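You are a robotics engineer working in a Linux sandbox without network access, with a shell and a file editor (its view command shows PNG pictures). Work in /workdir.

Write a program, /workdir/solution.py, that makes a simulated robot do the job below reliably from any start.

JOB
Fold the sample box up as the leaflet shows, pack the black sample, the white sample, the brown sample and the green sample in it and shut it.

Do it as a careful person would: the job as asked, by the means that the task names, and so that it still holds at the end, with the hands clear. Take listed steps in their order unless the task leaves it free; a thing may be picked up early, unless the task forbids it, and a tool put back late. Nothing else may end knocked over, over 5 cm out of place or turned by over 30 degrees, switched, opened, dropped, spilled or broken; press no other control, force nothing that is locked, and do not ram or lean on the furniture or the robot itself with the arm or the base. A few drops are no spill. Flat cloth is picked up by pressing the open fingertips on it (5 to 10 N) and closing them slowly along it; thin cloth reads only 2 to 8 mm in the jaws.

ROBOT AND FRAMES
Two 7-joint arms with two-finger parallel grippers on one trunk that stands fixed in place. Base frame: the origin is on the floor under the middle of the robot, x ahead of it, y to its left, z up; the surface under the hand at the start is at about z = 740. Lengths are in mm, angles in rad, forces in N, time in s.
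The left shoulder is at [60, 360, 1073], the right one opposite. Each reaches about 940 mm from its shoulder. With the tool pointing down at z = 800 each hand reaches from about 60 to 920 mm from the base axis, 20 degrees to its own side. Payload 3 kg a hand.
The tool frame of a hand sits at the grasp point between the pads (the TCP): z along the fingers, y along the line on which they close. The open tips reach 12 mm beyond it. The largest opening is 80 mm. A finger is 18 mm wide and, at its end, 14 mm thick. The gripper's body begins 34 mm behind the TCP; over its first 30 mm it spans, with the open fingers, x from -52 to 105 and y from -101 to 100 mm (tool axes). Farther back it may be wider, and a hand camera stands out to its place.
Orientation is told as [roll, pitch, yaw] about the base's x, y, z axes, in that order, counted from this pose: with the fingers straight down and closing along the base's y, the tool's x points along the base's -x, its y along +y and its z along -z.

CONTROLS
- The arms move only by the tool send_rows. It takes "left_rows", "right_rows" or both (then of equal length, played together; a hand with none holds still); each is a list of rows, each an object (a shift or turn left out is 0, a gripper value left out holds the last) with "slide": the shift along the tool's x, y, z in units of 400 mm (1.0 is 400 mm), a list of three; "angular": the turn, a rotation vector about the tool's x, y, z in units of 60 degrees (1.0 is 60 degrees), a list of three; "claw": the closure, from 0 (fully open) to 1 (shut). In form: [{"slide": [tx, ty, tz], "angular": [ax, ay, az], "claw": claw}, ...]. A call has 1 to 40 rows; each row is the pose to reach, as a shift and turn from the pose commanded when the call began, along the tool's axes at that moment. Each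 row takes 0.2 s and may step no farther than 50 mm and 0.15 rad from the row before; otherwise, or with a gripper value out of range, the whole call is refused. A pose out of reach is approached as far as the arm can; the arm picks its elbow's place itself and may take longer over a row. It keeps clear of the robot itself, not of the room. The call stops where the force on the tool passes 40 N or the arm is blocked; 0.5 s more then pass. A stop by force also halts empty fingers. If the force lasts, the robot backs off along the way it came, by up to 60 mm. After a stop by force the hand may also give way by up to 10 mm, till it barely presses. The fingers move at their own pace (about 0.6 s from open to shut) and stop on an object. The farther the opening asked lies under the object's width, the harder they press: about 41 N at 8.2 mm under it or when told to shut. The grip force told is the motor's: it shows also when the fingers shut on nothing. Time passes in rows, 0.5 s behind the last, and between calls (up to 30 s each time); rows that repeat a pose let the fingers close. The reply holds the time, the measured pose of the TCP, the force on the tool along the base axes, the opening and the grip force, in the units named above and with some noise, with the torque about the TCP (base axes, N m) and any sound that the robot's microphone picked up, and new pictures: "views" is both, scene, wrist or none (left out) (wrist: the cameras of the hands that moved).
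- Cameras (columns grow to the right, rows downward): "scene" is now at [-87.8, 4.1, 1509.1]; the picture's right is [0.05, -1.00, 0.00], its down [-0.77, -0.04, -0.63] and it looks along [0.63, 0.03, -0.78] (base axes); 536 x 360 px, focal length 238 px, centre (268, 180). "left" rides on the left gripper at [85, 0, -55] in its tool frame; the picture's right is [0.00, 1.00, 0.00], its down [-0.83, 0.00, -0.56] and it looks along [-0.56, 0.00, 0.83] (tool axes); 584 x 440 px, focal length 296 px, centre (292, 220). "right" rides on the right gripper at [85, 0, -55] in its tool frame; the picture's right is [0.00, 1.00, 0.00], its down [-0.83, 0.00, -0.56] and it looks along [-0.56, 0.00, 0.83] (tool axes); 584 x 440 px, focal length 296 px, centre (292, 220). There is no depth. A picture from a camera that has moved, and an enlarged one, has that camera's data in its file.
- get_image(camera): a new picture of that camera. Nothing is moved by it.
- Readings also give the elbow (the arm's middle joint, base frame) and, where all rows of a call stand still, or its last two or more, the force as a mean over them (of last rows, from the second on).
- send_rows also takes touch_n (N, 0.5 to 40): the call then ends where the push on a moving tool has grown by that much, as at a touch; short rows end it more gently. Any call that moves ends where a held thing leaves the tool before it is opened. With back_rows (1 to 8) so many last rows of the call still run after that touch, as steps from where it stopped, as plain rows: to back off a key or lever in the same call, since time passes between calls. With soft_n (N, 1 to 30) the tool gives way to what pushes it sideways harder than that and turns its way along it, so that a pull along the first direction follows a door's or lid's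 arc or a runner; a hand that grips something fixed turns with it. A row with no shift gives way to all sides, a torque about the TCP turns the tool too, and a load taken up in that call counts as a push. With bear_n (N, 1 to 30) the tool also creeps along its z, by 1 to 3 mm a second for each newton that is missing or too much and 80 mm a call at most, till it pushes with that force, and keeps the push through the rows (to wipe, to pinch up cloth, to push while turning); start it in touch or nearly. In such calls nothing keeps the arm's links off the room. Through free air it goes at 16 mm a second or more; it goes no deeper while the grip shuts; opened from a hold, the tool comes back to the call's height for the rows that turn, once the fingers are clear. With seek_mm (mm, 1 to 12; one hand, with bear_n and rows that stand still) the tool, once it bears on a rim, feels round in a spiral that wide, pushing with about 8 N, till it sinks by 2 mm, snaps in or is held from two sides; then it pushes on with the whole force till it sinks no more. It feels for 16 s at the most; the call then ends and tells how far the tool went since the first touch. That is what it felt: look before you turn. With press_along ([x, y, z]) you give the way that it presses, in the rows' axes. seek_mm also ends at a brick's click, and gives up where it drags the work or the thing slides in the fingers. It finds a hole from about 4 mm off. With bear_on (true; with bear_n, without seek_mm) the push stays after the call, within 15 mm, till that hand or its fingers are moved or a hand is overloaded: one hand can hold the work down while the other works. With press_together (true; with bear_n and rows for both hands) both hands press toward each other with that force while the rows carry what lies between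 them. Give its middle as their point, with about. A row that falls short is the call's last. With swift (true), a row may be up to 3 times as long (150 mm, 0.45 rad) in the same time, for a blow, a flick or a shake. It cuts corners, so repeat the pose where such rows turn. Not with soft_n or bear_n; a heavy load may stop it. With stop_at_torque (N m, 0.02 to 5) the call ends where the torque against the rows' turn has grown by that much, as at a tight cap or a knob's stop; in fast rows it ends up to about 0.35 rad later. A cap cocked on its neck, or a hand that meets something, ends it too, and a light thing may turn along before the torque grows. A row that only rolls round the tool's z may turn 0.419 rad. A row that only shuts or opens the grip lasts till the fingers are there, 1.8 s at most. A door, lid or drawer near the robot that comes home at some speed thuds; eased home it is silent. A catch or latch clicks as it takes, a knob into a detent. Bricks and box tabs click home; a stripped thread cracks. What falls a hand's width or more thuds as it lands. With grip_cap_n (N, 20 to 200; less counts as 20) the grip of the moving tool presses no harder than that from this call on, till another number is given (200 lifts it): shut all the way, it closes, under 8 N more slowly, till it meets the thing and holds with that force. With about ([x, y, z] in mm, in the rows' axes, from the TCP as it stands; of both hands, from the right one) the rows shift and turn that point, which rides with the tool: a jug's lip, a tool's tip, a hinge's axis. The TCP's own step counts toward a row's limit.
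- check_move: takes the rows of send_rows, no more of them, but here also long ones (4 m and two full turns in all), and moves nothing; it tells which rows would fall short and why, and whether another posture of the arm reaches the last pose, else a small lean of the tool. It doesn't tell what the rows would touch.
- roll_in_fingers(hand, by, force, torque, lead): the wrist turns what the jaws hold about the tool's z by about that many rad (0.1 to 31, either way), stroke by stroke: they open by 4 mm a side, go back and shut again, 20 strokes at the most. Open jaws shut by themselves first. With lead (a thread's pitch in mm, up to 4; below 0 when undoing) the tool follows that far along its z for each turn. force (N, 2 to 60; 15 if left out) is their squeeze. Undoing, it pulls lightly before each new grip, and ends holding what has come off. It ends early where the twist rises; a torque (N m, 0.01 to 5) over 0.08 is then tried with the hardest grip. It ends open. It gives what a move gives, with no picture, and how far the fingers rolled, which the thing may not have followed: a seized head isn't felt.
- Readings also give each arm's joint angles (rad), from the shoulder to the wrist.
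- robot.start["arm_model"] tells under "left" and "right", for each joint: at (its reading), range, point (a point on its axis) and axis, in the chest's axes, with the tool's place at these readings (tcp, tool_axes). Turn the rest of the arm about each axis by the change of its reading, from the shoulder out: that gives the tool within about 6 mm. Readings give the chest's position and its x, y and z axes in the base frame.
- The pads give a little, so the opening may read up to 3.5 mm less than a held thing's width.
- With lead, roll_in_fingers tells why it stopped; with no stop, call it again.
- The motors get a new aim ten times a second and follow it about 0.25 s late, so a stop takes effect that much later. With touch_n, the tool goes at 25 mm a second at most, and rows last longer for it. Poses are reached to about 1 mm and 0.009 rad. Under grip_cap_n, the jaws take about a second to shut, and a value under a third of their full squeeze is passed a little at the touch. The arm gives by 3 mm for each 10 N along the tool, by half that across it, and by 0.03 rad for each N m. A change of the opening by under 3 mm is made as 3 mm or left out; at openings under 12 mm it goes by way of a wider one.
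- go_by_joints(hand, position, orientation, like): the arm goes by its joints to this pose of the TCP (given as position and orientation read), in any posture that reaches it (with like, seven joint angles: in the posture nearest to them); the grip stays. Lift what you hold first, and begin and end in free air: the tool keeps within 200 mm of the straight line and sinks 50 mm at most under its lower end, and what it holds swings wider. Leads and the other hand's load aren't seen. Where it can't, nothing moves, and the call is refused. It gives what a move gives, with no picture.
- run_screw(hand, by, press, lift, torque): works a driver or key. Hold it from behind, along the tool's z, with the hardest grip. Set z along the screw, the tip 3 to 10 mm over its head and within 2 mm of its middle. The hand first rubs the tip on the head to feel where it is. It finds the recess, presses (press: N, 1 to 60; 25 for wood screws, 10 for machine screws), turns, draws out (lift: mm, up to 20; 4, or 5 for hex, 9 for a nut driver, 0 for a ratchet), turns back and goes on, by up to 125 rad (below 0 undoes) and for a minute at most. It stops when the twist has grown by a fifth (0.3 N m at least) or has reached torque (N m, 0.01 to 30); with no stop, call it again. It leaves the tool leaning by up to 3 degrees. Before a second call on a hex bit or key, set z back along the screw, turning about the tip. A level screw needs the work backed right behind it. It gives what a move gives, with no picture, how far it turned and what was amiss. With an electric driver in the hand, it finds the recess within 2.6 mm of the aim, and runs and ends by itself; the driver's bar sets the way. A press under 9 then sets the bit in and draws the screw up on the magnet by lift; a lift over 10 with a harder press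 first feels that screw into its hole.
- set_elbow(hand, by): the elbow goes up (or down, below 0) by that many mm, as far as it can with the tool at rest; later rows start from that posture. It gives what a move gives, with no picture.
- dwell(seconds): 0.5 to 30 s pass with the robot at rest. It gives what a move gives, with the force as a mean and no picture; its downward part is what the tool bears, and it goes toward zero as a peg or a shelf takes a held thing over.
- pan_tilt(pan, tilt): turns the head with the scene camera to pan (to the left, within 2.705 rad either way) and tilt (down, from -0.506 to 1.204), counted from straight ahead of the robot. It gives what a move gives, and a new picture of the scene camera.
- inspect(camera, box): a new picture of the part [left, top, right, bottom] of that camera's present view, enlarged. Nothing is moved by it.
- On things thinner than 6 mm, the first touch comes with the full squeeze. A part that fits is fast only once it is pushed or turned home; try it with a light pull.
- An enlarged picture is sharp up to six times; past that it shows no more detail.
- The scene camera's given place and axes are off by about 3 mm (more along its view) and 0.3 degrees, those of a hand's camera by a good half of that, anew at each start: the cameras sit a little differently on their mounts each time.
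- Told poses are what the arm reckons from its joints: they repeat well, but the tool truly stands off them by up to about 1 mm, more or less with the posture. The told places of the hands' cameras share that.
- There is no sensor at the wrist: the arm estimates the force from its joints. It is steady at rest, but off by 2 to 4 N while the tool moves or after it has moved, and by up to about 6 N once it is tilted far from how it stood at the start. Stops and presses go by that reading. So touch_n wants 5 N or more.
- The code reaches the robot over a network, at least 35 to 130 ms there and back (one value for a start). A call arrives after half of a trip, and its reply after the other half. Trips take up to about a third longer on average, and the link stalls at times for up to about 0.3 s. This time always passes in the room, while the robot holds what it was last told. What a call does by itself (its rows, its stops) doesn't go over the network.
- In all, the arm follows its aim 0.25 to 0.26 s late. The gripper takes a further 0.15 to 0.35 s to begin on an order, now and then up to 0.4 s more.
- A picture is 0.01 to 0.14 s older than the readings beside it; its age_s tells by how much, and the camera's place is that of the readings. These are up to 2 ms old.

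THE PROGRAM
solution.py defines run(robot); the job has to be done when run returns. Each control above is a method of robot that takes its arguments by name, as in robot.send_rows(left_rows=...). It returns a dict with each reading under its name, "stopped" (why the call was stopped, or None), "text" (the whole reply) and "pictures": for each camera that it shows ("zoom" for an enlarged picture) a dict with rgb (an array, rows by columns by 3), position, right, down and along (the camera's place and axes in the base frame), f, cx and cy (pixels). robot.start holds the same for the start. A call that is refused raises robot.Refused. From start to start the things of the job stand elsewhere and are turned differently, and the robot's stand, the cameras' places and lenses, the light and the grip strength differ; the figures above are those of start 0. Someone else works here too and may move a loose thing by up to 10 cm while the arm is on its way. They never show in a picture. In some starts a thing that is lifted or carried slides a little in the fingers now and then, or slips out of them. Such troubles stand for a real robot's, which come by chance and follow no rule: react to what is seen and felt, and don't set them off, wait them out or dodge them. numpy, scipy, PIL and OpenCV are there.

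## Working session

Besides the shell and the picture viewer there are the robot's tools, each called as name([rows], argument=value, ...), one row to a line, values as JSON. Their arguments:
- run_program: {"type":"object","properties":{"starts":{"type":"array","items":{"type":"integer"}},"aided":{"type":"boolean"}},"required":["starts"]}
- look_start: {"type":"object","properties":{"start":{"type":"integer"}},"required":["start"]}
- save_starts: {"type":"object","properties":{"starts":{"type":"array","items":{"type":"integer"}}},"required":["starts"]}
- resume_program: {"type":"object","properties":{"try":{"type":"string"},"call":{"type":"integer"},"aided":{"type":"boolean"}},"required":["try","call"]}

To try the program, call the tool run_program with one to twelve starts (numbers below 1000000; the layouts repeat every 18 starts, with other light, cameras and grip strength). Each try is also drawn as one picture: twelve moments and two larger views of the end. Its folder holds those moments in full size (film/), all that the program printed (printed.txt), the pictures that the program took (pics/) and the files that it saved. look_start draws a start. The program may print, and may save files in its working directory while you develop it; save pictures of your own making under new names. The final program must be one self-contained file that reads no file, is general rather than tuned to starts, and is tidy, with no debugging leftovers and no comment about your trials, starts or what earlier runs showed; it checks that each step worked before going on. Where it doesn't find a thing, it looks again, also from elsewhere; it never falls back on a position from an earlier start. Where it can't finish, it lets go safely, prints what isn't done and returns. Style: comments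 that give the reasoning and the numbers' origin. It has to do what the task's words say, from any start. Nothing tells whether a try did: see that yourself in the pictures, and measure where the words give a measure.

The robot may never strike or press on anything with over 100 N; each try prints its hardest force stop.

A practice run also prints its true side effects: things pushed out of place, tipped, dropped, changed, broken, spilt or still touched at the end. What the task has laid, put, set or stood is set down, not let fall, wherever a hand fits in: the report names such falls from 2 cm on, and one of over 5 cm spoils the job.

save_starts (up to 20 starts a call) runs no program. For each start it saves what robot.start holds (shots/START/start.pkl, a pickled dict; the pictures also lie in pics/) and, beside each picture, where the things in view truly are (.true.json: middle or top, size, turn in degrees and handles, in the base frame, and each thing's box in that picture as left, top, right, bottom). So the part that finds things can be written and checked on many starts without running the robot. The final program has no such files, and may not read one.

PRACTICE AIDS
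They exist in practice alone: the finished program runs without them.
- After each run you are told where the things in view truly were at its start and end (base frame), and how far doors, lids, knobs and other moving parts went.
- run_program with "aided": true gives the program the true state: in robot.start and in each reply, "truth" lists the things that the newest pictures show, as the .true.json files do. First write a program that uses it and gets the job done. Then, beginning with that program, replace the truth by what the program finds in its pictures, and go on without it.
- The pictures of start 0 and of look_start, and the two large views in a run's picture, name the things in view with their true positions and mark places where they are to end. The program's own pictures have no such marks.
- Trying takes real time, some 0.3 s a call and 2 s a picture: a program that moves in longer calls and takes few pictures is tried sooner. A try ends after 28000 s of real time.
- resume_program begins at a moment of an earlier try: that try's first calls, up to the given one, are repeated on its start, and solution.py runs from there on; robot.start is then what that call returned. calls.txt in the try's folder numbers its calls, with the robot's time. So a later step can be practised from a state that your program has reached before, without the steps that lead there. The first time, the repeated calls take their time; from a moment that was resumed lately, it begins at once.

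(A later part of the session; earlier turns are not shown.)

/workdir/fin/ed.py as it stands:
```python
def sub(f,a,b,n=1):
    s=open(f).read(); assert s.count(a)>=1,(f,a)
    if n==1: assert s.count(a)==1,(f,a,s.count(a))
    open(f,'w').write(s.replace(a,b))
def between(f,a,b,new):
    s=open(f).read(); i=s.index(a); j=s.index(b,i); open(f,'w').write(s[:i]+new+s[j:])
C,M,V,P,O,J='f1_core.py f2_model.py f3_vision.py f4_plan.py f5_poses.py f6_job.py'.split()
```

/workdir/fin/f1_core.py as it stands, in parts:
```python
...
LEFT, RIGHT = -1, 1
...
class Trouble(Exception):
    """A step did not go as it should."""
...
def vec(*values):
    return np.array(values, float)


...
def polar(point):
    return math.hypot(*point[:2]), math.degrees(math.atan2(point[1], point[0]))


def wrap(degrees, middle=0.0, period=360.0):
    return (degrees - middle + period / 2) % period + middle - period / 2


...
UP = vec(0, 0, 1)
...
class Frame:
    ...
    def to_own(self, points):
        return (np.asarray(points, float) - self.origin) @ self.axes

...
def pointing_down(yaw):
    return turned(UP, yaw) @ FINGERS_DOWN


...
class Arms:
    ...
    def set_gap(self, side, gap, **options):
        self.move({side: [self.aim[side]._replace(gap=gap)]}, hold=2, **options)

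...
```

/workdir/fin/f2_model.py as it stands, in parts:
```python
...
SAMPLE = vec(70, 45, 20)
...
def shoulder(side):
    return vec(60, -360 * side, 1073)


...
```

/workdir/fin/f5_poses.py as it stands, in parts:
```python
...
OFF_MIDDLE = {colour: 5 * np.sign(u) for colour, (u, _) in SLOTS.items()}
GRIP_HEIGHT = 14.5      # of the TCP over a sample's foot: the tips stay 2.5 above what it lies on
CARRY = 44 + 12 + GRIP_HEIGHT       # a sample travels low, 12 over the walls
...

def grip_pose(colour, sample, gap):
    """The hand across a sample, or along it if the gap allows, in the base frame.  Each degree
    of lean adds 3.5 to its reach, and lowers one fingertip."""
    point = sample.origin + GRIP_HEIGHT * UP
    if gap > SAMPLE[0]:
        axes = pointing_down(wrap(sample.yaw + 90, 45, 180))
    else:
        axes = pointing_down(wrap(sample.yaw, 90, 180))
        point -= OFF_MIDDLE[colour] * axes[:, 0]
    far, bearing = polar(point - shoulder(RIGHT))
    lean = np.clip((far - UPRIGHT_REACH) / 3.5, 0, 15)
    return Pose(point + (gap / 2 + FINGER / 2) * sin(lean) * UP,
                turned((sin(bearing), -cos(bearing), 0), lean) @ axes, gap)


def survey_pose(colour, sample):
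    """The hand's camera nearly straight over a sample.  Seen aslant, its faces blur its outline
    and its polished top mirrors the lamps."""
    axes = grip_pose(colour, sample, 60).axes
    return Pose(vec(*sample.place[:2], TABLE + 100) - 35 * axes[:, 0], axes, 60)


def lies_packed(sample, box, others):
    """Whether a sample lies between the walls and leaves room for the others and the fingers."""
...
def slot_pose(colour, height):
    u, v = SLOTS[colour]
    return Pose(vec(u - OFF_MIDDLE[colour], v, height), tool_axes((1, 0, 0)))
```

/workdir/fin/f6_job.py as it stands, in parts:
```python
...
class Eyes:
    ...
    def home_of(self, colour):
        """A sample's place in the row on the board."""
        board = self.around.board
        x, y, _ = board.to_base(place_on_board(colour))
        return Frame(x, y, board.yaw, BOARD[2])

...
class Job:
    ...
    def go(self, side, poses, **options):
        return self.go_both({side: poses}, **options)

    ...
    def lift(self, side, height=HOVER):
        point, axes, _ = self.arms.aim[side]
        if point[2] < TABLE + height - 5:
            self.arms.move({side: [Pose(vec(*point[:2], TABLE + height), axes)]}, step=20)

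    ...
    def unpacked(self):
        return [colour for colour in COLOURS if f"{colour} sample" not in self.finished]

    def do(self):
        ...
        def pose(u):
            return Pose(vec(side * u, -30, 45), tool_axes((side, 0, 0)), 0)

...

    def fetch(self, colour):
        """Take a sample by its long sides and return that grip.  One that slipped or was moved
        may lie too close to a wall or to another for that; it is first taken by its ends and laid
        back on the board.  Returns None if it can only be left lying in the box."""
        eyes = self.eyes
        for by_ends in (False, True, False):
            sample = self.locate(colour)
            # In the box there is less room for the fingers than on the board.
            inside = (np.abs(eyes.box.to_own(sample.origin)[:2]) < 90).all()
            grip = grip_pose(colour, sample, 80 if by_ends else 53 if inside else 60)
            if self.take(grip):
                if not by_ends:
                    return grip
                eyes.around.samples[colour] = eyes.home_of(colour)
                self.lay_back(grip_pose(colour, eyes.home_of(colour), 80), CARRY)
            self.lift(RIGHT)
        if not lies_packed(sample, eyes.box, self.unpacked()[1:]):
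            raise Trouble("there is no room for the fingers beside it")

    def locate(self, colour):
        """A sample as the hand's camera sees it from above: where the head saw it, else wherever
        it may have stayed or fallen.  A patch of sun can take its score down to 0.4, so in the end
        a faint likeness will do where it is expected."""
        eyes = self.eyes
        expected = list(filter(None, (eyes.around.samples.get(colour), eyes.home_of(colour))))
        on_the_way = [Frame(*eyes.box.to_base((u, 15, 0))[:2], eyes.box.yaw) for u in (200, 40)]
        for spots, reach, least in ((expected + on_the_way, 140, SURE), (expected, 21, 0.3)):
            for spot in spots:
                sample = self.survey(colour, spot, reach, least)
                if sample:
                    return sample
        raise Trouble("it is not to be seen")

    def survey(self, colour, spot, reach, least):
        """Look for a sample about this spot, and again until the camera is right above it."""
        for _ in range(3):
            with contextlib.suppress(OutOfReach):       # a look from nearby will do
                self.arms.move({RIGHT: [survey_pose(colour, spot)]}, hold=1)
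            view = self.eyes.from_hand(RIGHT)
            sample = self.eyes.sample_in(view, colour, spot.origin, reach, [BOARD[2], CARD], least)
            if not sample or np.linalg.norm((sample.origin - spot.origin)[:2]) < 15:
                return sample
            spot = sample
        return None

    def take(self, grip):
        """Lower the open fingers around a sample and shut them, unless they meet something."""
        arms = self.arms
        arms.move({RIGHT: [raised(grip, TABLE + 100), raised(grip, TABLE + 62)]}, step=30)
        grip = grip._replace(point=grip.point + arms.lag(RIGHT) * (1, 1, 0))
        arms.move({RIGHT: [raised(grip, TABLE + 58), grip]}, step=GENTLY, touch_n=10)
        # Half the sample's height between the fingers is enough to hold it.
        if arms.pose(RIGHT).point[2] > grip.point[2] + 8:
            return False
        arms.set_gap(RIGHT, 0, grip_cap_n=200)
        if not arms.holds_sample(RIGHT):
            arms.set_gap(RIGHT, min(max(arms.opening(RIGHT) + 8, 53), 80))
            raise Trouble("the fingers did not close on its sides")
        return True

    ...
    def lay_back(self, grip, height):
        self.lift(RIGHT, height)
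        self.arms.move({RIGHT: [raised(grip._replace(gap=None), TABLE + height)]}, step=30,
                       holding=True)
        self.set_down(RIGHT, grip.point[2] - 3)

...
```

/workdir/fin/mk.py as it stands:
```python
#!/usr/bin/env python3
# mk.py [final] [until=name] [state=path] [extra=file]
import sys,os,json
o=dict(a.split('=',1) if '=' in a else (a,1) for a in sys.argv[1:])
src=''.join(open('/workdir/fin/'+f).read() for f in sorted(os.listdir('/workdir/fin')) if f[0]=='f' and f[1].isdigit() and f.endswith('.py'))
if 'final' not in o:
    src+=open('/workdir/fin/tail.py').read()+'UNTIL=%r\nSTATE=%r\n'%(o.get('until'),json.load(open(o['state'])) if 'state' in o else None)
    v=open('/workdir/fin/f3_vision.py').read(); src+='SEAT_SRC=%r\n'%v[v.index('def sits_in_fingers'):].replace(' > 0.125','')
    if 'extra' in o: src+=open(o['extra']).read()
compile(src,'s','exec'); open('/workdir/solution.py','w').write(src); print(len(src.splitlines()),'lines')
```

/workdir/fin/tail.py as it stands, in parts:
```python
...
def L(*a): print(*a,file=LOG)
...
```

```bash
cd /workdir/fin; sed -n 330,500p f6_job.py; cat ends.py
```

```text
        return share > 0.7

    def viewpoint(self, yaw):
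        """Over the floor, as low as the leaflet lets the hand turn there."""
        middle = self.eyes.box.origin
        turning = grid(middle[:1], middle[1:2], np.arange(0, 360, 20))
        for height in (140, 200, 260, 310):
            spheres = hand_spheres(Pose(height * UP, FINGERS_DOWN))
            if self.eyes.around.gap(spheres, turning).min() > 2 * AMPLE:
                break
        return Pose(middle + height * UP, pointing_down(yaw), 0)

    # ----------------------------------------------------------------- the order of work

    def steps_left(self):
        """For each step that is still to do, the ways to do it, the preferred one first."""
        flat = [side for side in SIDES if f"{NAME[side]} side" not in self.finished]
        sides = [self.side_step(side, side, v) for v in (-15, -45, 20) for side in flat]
        if len(flat) == 2:
            # The flat blank offers no hold, so one side must go up however the blank is turned,
            # by the hand that is nearer to it.
            nearer = -1 if sin(self.eyes.box.yaw) > 0 else 1
            sides = [self.side_step(side, nearer * side, v)._replace(yaws=ANY_YAW)
                     for v in (-15, -45, 20) for side in flat]
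        steps = [sides, [self.ears_step(RIGHT)], [self.ears_step(LEFT)],
                 [self.front_step(RIGHT), self.front_step(LEFT)],
                 [self.flap_step(RIGHT), self.flap_step(LEFT)],
                 [self.wing_step(RIGHT)], [self.wing_step(LEFT)],
                 [self.pack_step(colour) for colour in self.unpacked()[:1]], [self.shut_step()]]
        return [choices for choices in steps if choices and choices[0].name not in self.finished]

    def unpacked(self):
        return [colour for colour in COLOURS if f"{colour} sample" not in self.finished]

    def do(self):
        failures = Counter()
        while self.steps_left():
            name = self.steps_left()[0][0].name
            try:
                self.park()
                # A step that broke off has left its panels at some angle.
                self.eyes.look(scan=self.busy_with.bends if self.busy_with else ())
                self.eyes.look_around(self.unpacked())
                self.busy_with = self.make_room()
                self.busy_with.work()
                self.finished.add(self.busy_with.name)
                self.busy_with = None
            except (Trouble, self.robot.Refused) as trouble:
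                failures[name] += 1
                print(f"Trouble with the {name}: {trouble}")
                if failures[name] > 4:
                    raise Trouble(f"the {name} failed five times") from trouble
                if isinstance(trouble, OutOfReach) and self.busy_with:
                    self.eyes.around.strike_off(self.busy_with, self.eyes.box)
                self.let_go()
        self.park()

    def let_go(self):
        """Free the hands after a step that broke off.  One that pins goes last: without it, a bent
        panel would push the box away from the other."""
        for side in sorted(SIDES, key=lambda side: side in self.arms.pressing):
            with contextlib.suppress(Trouble):
                if side in self.arms.pressing:
                    self.arms.ease_off()
                elif self.arms.holds_sample(side):
                    self.set_down(side, TABLE + GRIP_HEIGHT - 3)
                elif 1 < self.arms.opening(side) < 36:
                    # Card between the jaws would be lifted along.
                    self.arms.set_gap(side, self.arms.opening(side) + 21)
                # Half bent panels may stand higher than the walls.
                self.lift(side, 130)

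    # ----------------------------------------------------------------- sliding the box

    def make_room(self):
        """Slide the box until the next step has room, and return that step."""
        eyes = self.eyes
        for wanted in (ENOUGH, ENOUGH, ENOUGH - SLIP, 0, -np.inf):
            steps = self.steps_left()
            if len(self.unpacked()) < len(COLOURS):
                wanted = min(wanted, -SLIP)
            step = self.vet(steps[0], eyes.box)
            # A sample that is not where it was may lie in the way of the box.
            astray = step.name.endswith("sample") and self.unpacked()[0] not in eyes.around.samples
            if self.room_at(step, eyes.box) >= wanted or astray or not self.slide(steps):
                break
            self.park()
            eyes.look(loose=self.standing_sides())
        if self.room_at(step, eyes.box) < -ENOUGH:
            raise Trouble("there is no room for the hands")
        return step

    def room_at(self, step, box):
        return self.eyes.around.room_for(step, box.place[None])[0]

    def vet(self, choices, box):
        """The best way to do a step with the box there."""
        while True:
            step = max(choices, key=lambda one: min(self.room_at(one, box), AMPLE))
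            if self.room_at(step, box) < 1 - SLIP or all(self.arms_manage(part, box)
                                                         for part in (step, step.then) if part):
                return step
            self.eyes.around.strike_off(step, box)

    def arms_manage(self, step, box):
        """Ask the robot if the parked arms can do a step there, even with each 5 mm closer."""
        hands = {side: [box.pose(pose) for pose in poses] for side, poses in step.hands.items()}
        if len(hands) == 2:
            across = (hands[RIGHT][-1].point - hands[LEFT][-1].point) * (1, 1, 0)
            across *= 5 / np.linalg.norm(across)
            hands = {side: [pose._replace(point=pose.point - side * across) for pose in poses]
                     for side, poses in hands.items()}
        ways = self.ways_out({side: raised(hands[side][0], TABLE + HOVER) for side in hands})
        return self.arms.can_follow(in_step({side: ways[side] + hands[side] for side in hands}))

    def standing_sides(self):
        return [wall for wall in ("left side", "right side") if self.eyes.angles[wall] > 60]

    def slide(self, steps):
        """Pinch a standing side and slide the box to a better place, if there is one."""
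        eyes, pinches = self.eyes, []
        # Low on the wall, but with the fingertips above any samples.
        height = 32 if len(self.unpacked()) == len(COLOURS) else 39
        for own, side, v in itertools.product((1, -1), SIDES, (10, -35)):
            wall = f"{NAME[side]} side"
            if wall in self.standing_sides():
                u = 101.3 + (height - 2) * math.tan(math.radians(90 - eyes.angles[wall]))
                grip = Pose(vec(side * u, v, height), tool_axes((0, -1, 0)), 30)
                pinches.append(Step(wall, None, {own * side: [grip]}, yaws=ANY_YAW))
        pinches = [pinch for pinch in pinches if self.room_at(pinch, eyes.box) > SLIP]
        for _ in range(5):
            plan = pinches and eyes.around.plan_slide(eyes.box, eyes.angles, steps, pinches)
            if not plan:
                return False
            (pinch, way), struck = plan, len(eyes.around.awkward)
            self.vet(steps[0], Frame(*way[-1]))
            if len(eyes.around.awkward) == struck:
                break
        self.busy_with = pinch
        (hand, (grip,)), = pinch.hands.items()
        self.drag(hand, grip, way)
        return True

    def drag(self, hand, grip, way):
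        self.come({hand: grip})
        self.lower(hand, grip)
        self.go(hand, [grip._replace(gap=0)], hold=2, grip_cap_n=20)
        self.arms.move({hand: [Frame(*place).pose(grip._replace(gap=None)) for place in way]},
                       step=14, turn=0.07)
        self.eyes.box = Frame(*way[-1])
        self.go(hand, [grip], hold=2, grip_cap_n=200)

    # ----------------------------------------------------------------- single creases

    def crease_step(self, name, worker, rim, pin, peak, seconds, aim, leeway):
        """Card bent to `peak` and held for some seconds keeps about 0.62 of the bend beyond its
        first 10 degrees.  It is to rest at `aim`, and is bent again if it lacks over `leeway`."""
        def work():
            self.come({worker: rim.at(rim.length - 20, 8), -worker: pin})
            self.pin(-worker, pin)
            bend_to = peak
            for _ in range(3):
                if self.eyes.angles[name] < 12:
                    self.raise_rim(worker, rim)
                else:
                    self.lower(worker, rim.at(rim.length + 7, 4))
                self.bend(worker, rim, bend_to, seconds)
                # The hand's camera is to see the panel aslant, not edge on.
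                self.go(worker, [rim.at(-FINGER if aim < 75 else 60, HOVER - TIP)])
                self.eyes.angles[name] = aim
                self.eyes.look(hands=[worker], scan=[name], loose=children(name))
import sys,glob
from PIL import Image, ImageDraw
ds=sorted(glob.glob('/workdir/runs/%s_start*'%sys.argv[1]))
W,H=400,300
out=Image.new('RGB',(W*4,H*((len(ds)+3)//4)))
for i,d in enumerate(ds):
    im=Image.open(d+'/film.png').convert('RGB').crop((150,650,590,980)).resize((W,H),Image.LANCZOS)
    ImageDraw.Draw(im).text((4,4),d.split('_')[-1],fill=(255,255,0))
    out.paste(im,(i%4*W,i//4*H))
out.save('/workdir/pics/ends.png')
```

View /workdir/pics/ends.png

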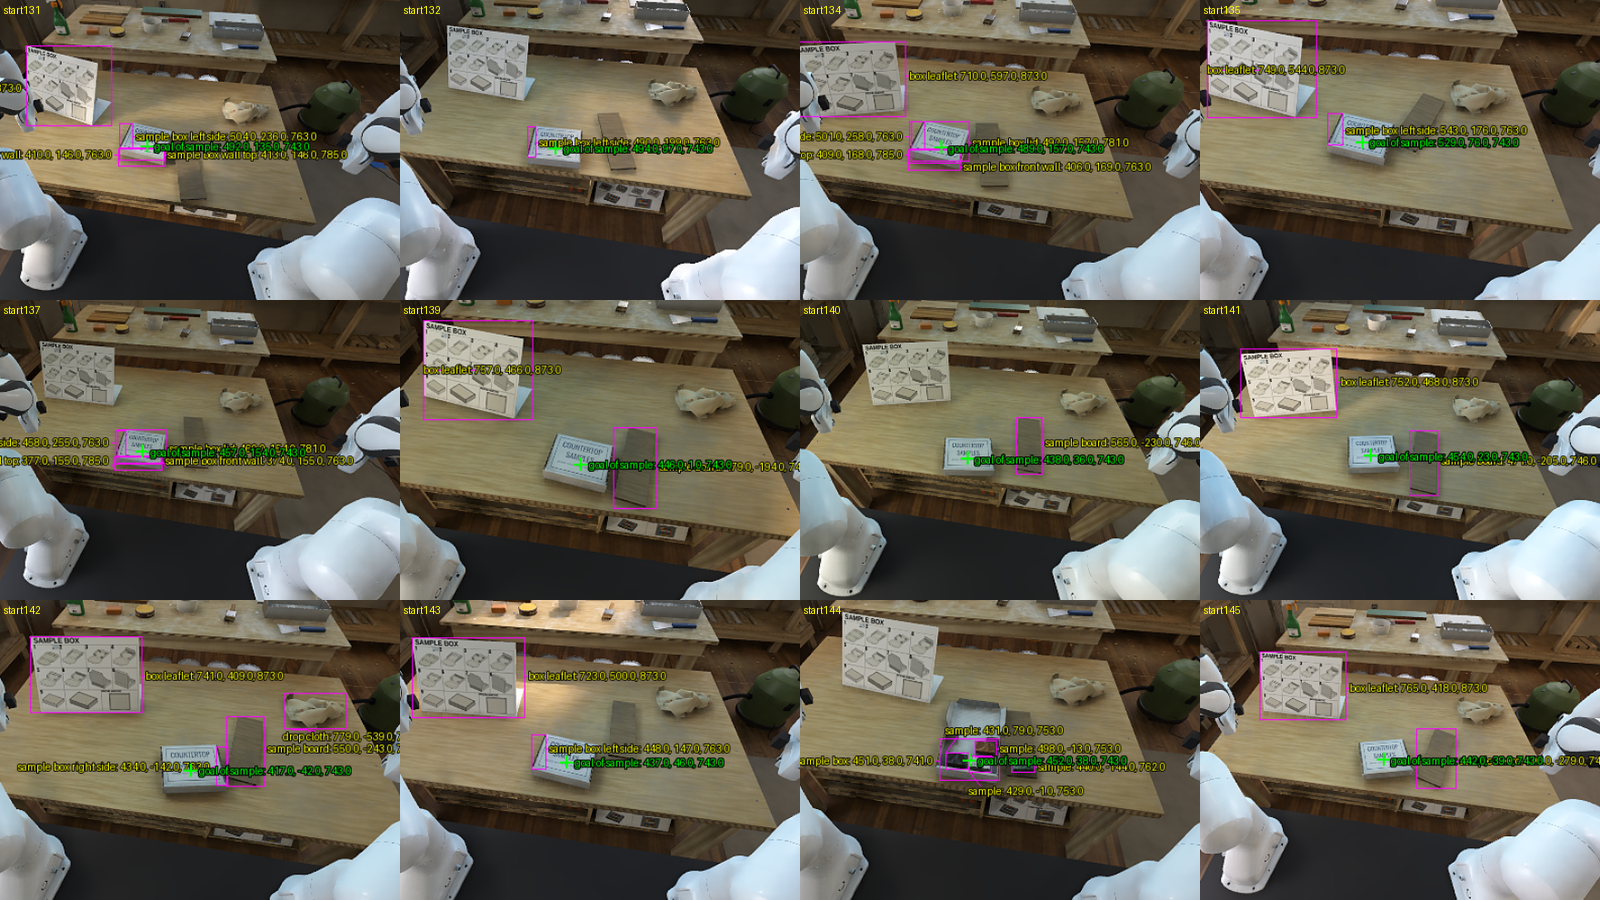

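```bash
cd /workdir/fin; cp f5_poses.py old/f5_v4.py; cp f6_job.py old/f6_v4.py
cat > /tmp/e.py <<'EOF'
import sys; sys.path.insert(0,'/workdir/fin')
from ed import *
between(O,'def grip_pose(','    far, bearing = polar(point - shoulder(RIGHT))','''def grip_pose(sample, gap, off_middle):
    """The hand across a sample, or along it if the gap allows, in the base frame.  Each degree
    of lean adds 3.5 to its reach, and lowers one fingertip."""
    axes = pointing_down(wrap(sample.yaw + 90, 45, 180) if gap > SAMPLE[0] else
                         wrap(sample.yaw, 90, 180))
    point = sample.origin + GRIP_HEIGHT * UP - off_middle * axes[:, 0]
''')
sub(O,'def survey_pose(colour, sample):','def survey_pose(sample):')
sub(O,'grip_pose(colour, sample, 60).axes','grip_pose(sample, 60, 0).axes')
sub(J,'survey_pose(colour, spot)','survey_pose(spot)')
between(J,'    def fetch(self, colour):','    def locate(self, colour):','''    def fetch(self, colour):
        """Take a sample by its long sides and return that grip, or None if it can only be left
        lying in the box."""
        for _ in range(2):
            sample = self.locate(colour)
            # In the box there is less room for the fingers than on the board.
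            inside = (np.abs(self.eyes.box.to_own(sample.origin)[:2]) < 90).all()
            grip = grip_pose(sample, 53 if inside else 60, OFF_MIDDLE[colour])
            if self.take(grip):
                return grip
            if not self.bring_back(colour):
                break
        if not lies_packed(self.locate(colour), self.eyes.box, self.unpacked()[1:]):
            raise Trouble("there is no room for the fingers beside it")
        return None

    def bring_back(self, colour):
        """A sample that slipped or was moved may lie too close to a wall or to another for the
        usual grip.  It is taken near one end, or from end to end, and laid back on the board."""
        home = self.eyes.home_of(colour)
        for hold in ((53, 24), (53, -24), (80, 0)):
            if self.take(grip_pose(self.locate(colour), *hold)):
                self.eyes.around.samples[colour] = home
                self.lay_back(grip_pose(home, *hold), CARRY)
                self.lift(RIGHT)
                return True
        return False

''')
sub(J,'''        if arms.pose(RIGHT).point[2] > grip.point[2] + 8:
            return False
''','''        if arms.pose(RIGHT).point[2] > grip.point[2] + 8:
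            self.lift(RIGHT)
            return False
''')
EOF
python3 /tmp/e.py
cat > xs/drop.py <<'EOF'
def CUSTOM(job,P):
    carry=job.carry_sample
    k=int(abs(P.start['left_position'][0]*10))%1
    drops=dict(DROPS)
    def carry2(colour,way):
        if len(way)==1 and colour in drops:
            u,v=drops.pop(colour)
            over=slot_pose(colour,CARRY)
            job.go(RIGHT,[over._replace(point=vec(u-OFF_MIDDLE[colour],over.point[1]+v,CARRY))],step=30,holding=True)
            job.arms.set_gap(RIGHT,53)
            L('DROPPED',colour,u,v)
            raise Trouble('left the tool (test)')
        return carry(colour,way)
    job.carry_sample=carry2
    job.do()
DROPS={'black':(55,0),'white':(64,0),'brown':(50,0),'green':(60,0)}
EOF
./mk.py extra=xs/drop.py; python3 lint.py; cat lg.sh; sed -n '/def fetch/,/def carry_sample/p' f6_job.py | head -80
```

```text
2230 lines
unused base64
unused pickle
undefined set()
CUSTOM unused local {'P'}
CUSTOM unused local {'k'}
#!/bin/bash
# lg.sh run  -> summary of all starts
for d in /workdir/runs/$1_start*; do echo "== $d"; grep -E "${2:-^(STEP|LID|DRAG|STRIKE|PRINT|END|Trace|  File|[A-Za-z]*Error)}" $d/log.txt | sed 's/ elbows.*//' | cut -c1-${3:-200}; done
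    def fetch(self, colour):
        """Take a sample by its long sides and return that grip, or None if it can only be left
        lying in the box."""
        for _ in range(2):
            sample = self.locate(colour)
            # In the box there is less room for the fingers than on the board.
            inside = (np.abs(self.eyes.box.to_own(sample.origin)[:2]) < 90).all()
            grip = grip_pose(sample, 53 if inside else 60, OFF_MIDDLE[colour])
            if self.take(grip):
                return grip
            if not self.bring_back(colour):
                break
        if not lies_packed(self.locate(colour), self.eyes.box, self.unpacked()[1:]):
            raise Trouble("there is no room for the fingers beside it")
        return None

    def bring_back(self, colour):
        """A sample that slipped or was moved may lie too close to a wall or to another for the
        usual grip.  It is taken near one end, or from end to end, and laid back on the board."""
        home = self.eyes.home_of(colour)
        for hold in ((53, 24), (53, -24), (80, 0)):
            if self.take(grip_pose(self.locate(colour), *hold)):
                self.eyes.around.samples[colour] = home
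                self.lay_back(grip_pose(home, *hold), CARRY)
                self.lift(RIGHT)
                return True
        return False

    def locate(self, colour):
        """A sample as the hand's camera sees it from above: where the head saw it, else wherever
        it may have stayed or fallen.  A patch of sun can take its score down to 0.4, so in the end
        a faint likeness will do where it is expected."""
        eyes = self.eyes
        expected = list(filter(None, (eyes.around.samples.get(colour), eyes.home_of(colour))))
        on_the_way = [Frame(*eyes.box.to_base((u, 15, 0))[:2], eyes.box.yaw) for u in (200, 40)]
        for spots, reach, least in ((expected + on_the_way, 140, SURE), (expected, 21, 0.3)):
            for spot in spots:
                sample = self.survey(colour, spot, reach, least)
                if sample:
                    return sample
        raise Trouble("it is not to be seen")

    def survey(self, colour, spot, reach, least):
        """Look for a sample about this spot, and again until the camera is right above it."""
        for _ in range(3):
            with contextlib.suppress(OutOfReach):       # a look from nearby will do
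                self.arms.move({RIGHT: [survey_pose(spot)]}, hold=1)
            view = self.eyes.from_hand(RIGHT)
            sample = self.eyes.sample_in(view, colour, spot.origin, reach, [BOARD[2], CARD], least)
            if not sample or np.linalg.norm((sample.origin - spot.origin)[:2]) < 15:
                return sample
            spot = sample
        return None

    def take(self, grip):
        """Lower the open fingers around a sample and shut them, unless they meet something."""
        arms = self.arms
        arms.move({RIGHT: [raised(grip, TABLE + 100), raised(grip, TABLE + 62)]}, step=30)
        grip = grip._replace(point=grip.point + arms.lag(RIGHT) * (1, 1, 0))
        arms.move({RIGHT: [raised(grip, TABLE + 58), grip]}, step=GENTLY, touch_n=10)
        # Half the sample's height between the fingers is enough to hold it.
        if arms.pose(RIGHT).point[2] > grip.point[2] + 8:
            self.lift(RIGHT)
            return False
        arms.set_gap(RIGHT, 0, grip_cap_n=200)
        if not arms.holds_sample(RIGHT):
            arms.set_gap(RIGHT, min(max(arms.opening(RIGHT) + 8, 53), 80))
            raise Trouble("the fingers did not close on its sides")
        return True

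    def put_in(self, colour):
        arms, eyes = self.arms, self.eyes
        point, axes, _ = raised(arms.aim[RIGHT], TABLE + CARRY)
        arms.move({RIGHT: [Pose(point, axes)]}, step=15, holding=True)
        over = slot_pose(colour, CARRY)
        if self.where(RIGHT)[0] > 150:
            # Sideways out of the row on the board, and into the box along its own row: so it
            # never hangs over another sample.
            gate = eyes.box.pose(over._replace(point=vec(150, *over.point[1:])))
            along = axes[:, 0] * (1, 1, 0)
```

run_program(starts=[144,5,9], aided=true)

```text
start 144: the program ran to its end; ended at 1292 s after 791 calls; force stops 0; side effects: stone green was dropped, not set down; sample was let fall 5 cm into its place; picture: runs/115_start144/film.png
truly, at the start (base frame, mm): sample box middle [507.0, 115.0, 741.0], turned 32.0 degrees; sample middle [674.0, -132.0, 762.0], turned 96.0 degrees; sample box inside top [506.0, 116.0, 743.0], turned 32.0 degrees; sample middle [596.0, -136.0, 762.0], turned 89.0 degrees; sample middle [518.0, -140.0, 762.0], turned 91.0 degrees; sample middle [440.0, -144.0, 762.0], turned 98.0 degrees; sample box back wall middle [452.0, 202.0, 741.0], turned to -0.0 degrees (shut 90.0, open 0.0); sample box right back ear middle [557.0, 267.0, 741.0], turned to 0.0 degrees (shut 90.0, open 0.0); sample box right side middle [611.0, 180.0, 741.0], turned to 0.0 degrees (shut 90.0, open 0.0); sample board middle [557.0, -138.0, 746.0], turned 93.0 degrees; sample box lid middle [400.0, 286.0, 741.0], turned to -0.0 degrees (shut 90.0, open 0.0); sample box front wall middle [561.0, 27.0, 741.0], turned to -0.0 degrees (shut 90.0, open 0.0); sample box left back ear middle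 [348.0, 137.0, 741.0], turned to 0.0 degrees (shut 90.0, open 0.0); sample box right lid wing middle [495.0, 348.0, 741.0], turned to 0.0 degrees (shut 90.0, open 0.0); sample box left side middle [402.0, 50.0, 741.0], turned to 0.0 degrees (shut 90.0, open 0.0); sample box right front ear middle [667.0, 90.0, 741.0], turned to -0.0 degrees (shut 90.0, open 0.0)
truly, at the end (base frame, mm): sample box inside top [452.0, 34.0, 743.0], turned -91.0 degrees
truly, parts that move: sample box back wall turns from 90 (shut) to 0 (open) degrees: -0 at the start, -1 to 90.6 on the way, 90.6 at the end; sample box right back ear turns from 90 (shut) to 0 (open) degrees: 0 at the start, -17.7 to 155.2 on the way, 90.1 at the end; sample box right side turns from 90 (shut) to 0 (open) degrees: 0 at the start, 0 to 142.3 on the way, 91.7 at the end; sample box lid turns from 90 (shut) to 0 (open) degrees: -0 at the start, -0.1 to 92.1 on the way, 92.1 at the end; sample box front wall turns from 90 (shut) to 0 (open) degrees: -0 at the start, -0 to 90.8 on the way, 89.4 at the end; sample box left back ear turns from 90 (shut) to 0 (open) degrees: 0 at the start, -14.8 to 142.8 on the way, 90 at the end; sample box right lid wing turns from 90 (shut) to 0 (open) degrees: 0 at the start, 0 to 97.8 on the way, 89.5 at the end; sample box left side turns from 90 (shut) to 0 (open) degrees: 0 at the start, 0 to 141.5 on the way, 89.8 at the end
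Trouble with the black sample: left the tool (test)
Trouble with the black sample: it has slid in the fingers
Trouble with the white sample: left the tool (test)
Trouble with the brown sample: left the tool (test)
Trouble with the brown sample: there is no room for the fingers beside it
Trouble with the brown sample: there is no room for the fingers beside it
Trouble with the green sample: left the tool (test)

start 5: the program ran to its end; ended at 1241 s after 718 calls; force stops 0; side effects: sample was let fall 4 cm into its place; picture: runs/115_start5/film.png
truly, at the start (base frame, mm): sample box middle [479.0, 236.0, 741.0], turned -106.0 degrees; sample middle [294.0, -75.0, 762.0], turned -68.0 degrees; sample box inside top [481.0, 236.0, 743.0], turned -106.0 degrees; sample middle [368.0, -50.0, 762.0], turned -75.0 degrees; sample middle [442.0, -25.0, 762.0], turned -73.0 degrees; sample middle [516.0, 0.0, 762.0], turned -66.0 degrees; sample box front wall middle [380.0, 264.0, 741.0], turned to -0.0 degrees (shut 90.0, open 0.0); sample box left front ear middle [412.0, 383.0, 741.0], turned to -0.0 degrees (shut 90.0, open 0.0); sample box left side middle [513.0, 355.0, 741.0], turned to 0.0 degrees (shut 90.0, open 0.0); sample box wall top middle [356.0, 271.0, 741.0], turned to -0.0 degrees (shut 90.0, open 0.0); sample box inner wall middle [332.0, 278.0, 741.0], turned to 0.0 degrees (shut 90.0, open 0.0); sample box left back ear middle [612.0, 326.0, 741.0], turned to 0.0 degrees (shut 90.0, open 0.0); sample box back wall middle [578.0, 208.0, 741.0], turned to -0.0 degrees (shut 90.0, open 0.0); sample box right front ear middle [344.0, 147.0, 741.0], turned to -0.0 degrees (shut 90.0, open 0.0); sample box right side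 middle [445.0, 118.0, 741.0], turned to 0.0 degrees (shut 90.0, open 0.0); sample board middle [405.0, -38.0, 746.0], turned -71.0 degrees
truly, at the end (base frame, mm): sample box inside top [496.0, 140.0, 743.0], turned -98.0 degrees; box leaflet middle [716.0, 613.0, 873.0], turned -104.0 degrees; sample box left side middle [509.0, 241.0, 763.0], turned to 90.0 degrees (shut 90.0, open 0.0); sample box left lid wing middle [513.0, 236.0, 765.0], turned to 87.5 degrees (shut 90.0, open 0.0); sample box left back ear middle [583.0, 206.0, 763.0], turned to 89.4 degrees (shut 90.0, open 0.0); sample box wall top middle [417.0, 151.0, 785.0], turned to 80.1 degrees (shut 90.0, open 0.0); sample box front wall middle [414.0, 152.0, 763.0], turned to 89.4 degrees (shut 90.0, open 0.0); sample box inner wall middle [421.0, 151.0, 765.0], turned to 98.8 degrees (shut 90.0, open 0.0); sample box lid flap middle [430.0, 150.0, 761.0], turned to 101.2 degrees (shut 90.0, open 0.0)
truly, parts that move: sample box front wall turns from 90 (shut) to 0 (open) degrees: -0 at the start, -0 to 90.8 on the way, 89.4 at the end; sample box left front ear turns from 90 (shut) to 0 (open) degrees: -0 at the start, -23.6 to 150.4 on the way, 89.6 at the end; sample box left side turns from 90 (shut) to 0 (open) degrees: 0 at the start, 0 to 144.4 on the way, 90 at the end; sample box wall top turns from 90 (shut) to 0 (open) degrees: -0 at the start, -0 to 98.5 on the way, 80.1 at the end; sample box inner wall turns from 90 (shut) to 0 (open) degrees: 0 at the start, 0 to 109.9 on the way, 98.8 at the end; sample box left back ear turns from 90 (shut) to 0 (open) degrees: 0 at the start, -23.6 to 148.7 on the way, 89.4 at the end; sample box back wall turns from 90 (shut) to 0 (open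) degrees: -0 at the start, -0.9 to 87.6 on the way, 87.6 at the end; sample box right front ear turns from 90 (shut) to 0 (open) degrees: -0 at the start, -21.2 to 154 on the way, 89.5 at the end
Trouble with the black sample: left the tool (test)
Trouble with the black sample: it has slid in the fingers
Trouble with the white sample: left the tool (test)
Trouble with the white sample: it is not to be seen
Trouble with the brown sample: left the tool (test)
Trouble with the brown sample: there is no room for the fingers beside it
Trouble with the brown sample: there is no room for the fingers beside it
Trouble with the brown sample: there is no room for the fingers beside it
Trouble with the green sample: left the tool (test)

start 9: the program ran to its end; ended at 997 s after 580 calls; force stops 0; side effects: stone green was dropped, not set down; sample was let fall 5 cm into its place; picture: runs/115_start9/film.png
truly, at the start (base frame, mm): sample box middle [544.0, 128.0, 741.0], turned -74.0 degrees; sample middle [562.0, -83.0, 762.0], turned -112.0 degrees; sample box inside top [545.0, 129.0, 743.0], turned -74.0 degrees; sample middle [633.0, -116.0, 762.0], turned -120.0 degrees; sample middle [703.0, -150.0, 762.0], turned -118.0 degrees; sample middle [774.0, -183.0, 762.0], turned -110.0 degrees; sample box left back ear middle [609.0, 274.0, 741.0], turned to 0.0 degrees (shut 90.0, open 0.0); sample box left lid wing middle [709.0, 293.0, 741.0], turned to 0.0 degrees (shut 90.0, open 0.0); sample box left side middle [510.0, 247.0, 741.0], turned to 0.0 degrees (shut 90.0, open 0.0); sample box back wall middle [643.0, 156.0, 741.0], turned to -0.0 degrees (shut 90.0, open 0.0); sample box lid middle [737.0, 183.0, 741.0], turned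 to 0.0 degrees (shut 90.0, open 0.0); sample box lid flap middle [827.0, 208.0, 741.0], turned to 0.0 degrees (shut 90.0, open 0.0); sample board middle [668.0, -133.0, 746.0], turned -115.0 degrees; box leaflet middle [750.0, 542.0, 873.0], turned -101.0 degrees; sample box left front ear middle [409.0, 218.0, 741.0], turned to -0.0 degrees (shut 90.0, open 0.0); sample box right back ear middle [676.0, 38.0, 741.0], turned to 0.0 degrees (shut 90.0, open 0.0)
truly, at the end (base frame, mm): sample box inside top [515.0, 76.0, 743.0], turned -98.0 degrees; box leaflet middle [750.0, 543.0, 873.0], turned -101.0 degrees; sample box left side middle [527.0, 176.0, 763.0], turned to 90.0 degrees (shut 90.0, open 0.0); sample box left lid wing middle [529.0, 172.0, 764.0], turned to 87.5 degrees (shut 90.0, open 0.0)
truly, parts that move: sample box left back ear turns from 90 (shut) to 0 (open) degrees: 0 at the start, -17 to 151.3 on the way, 90 at the end; sample box left lid wing turns from 90 (shut) to 0 (open) degrees: 0 at the start, -0.1 to 100.8 on the way, 87.5 at the end; sample box left side turns from 90 (shut) to 0 (open) degrees: 0 at the start, 0 to 142 on the way, 90 at the end; sample box back wall turns from 90 (shut) to 0 (open) degrees: -0 at the start, -1 to 90.6 on the way, 90.5 at the end; sample box lid turns from 90 (shut) to 0 (open) degrees: 0 at the start, -0.7 to 92.2 on the way, 92.2 at the end; sample box lid flap turns from 90 (shut) to 0 (open) degrees: 0 at the start, 0 to 167.2 on the way, 100.3 at the end; sample box left front ear turns from 90 (shut) to 0 (open) degrees: -0 at the start, -17 to 149.7 on the way, 89.6 at the end; sample box right back ear turns from 90 (shut) to 0 (open) degrees: 0 at the start, -21.7 to 149.9 on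 the way, 89.6 at the end
Trouble with the black sample: left the tool (test)
Trouble with the black sample: it has slid in the fingers
Trouble with the white sample: left the tool (test)
Trouble with the brown sample: left the tool (test)
Trouble with the green sample: left the tool (test)
```

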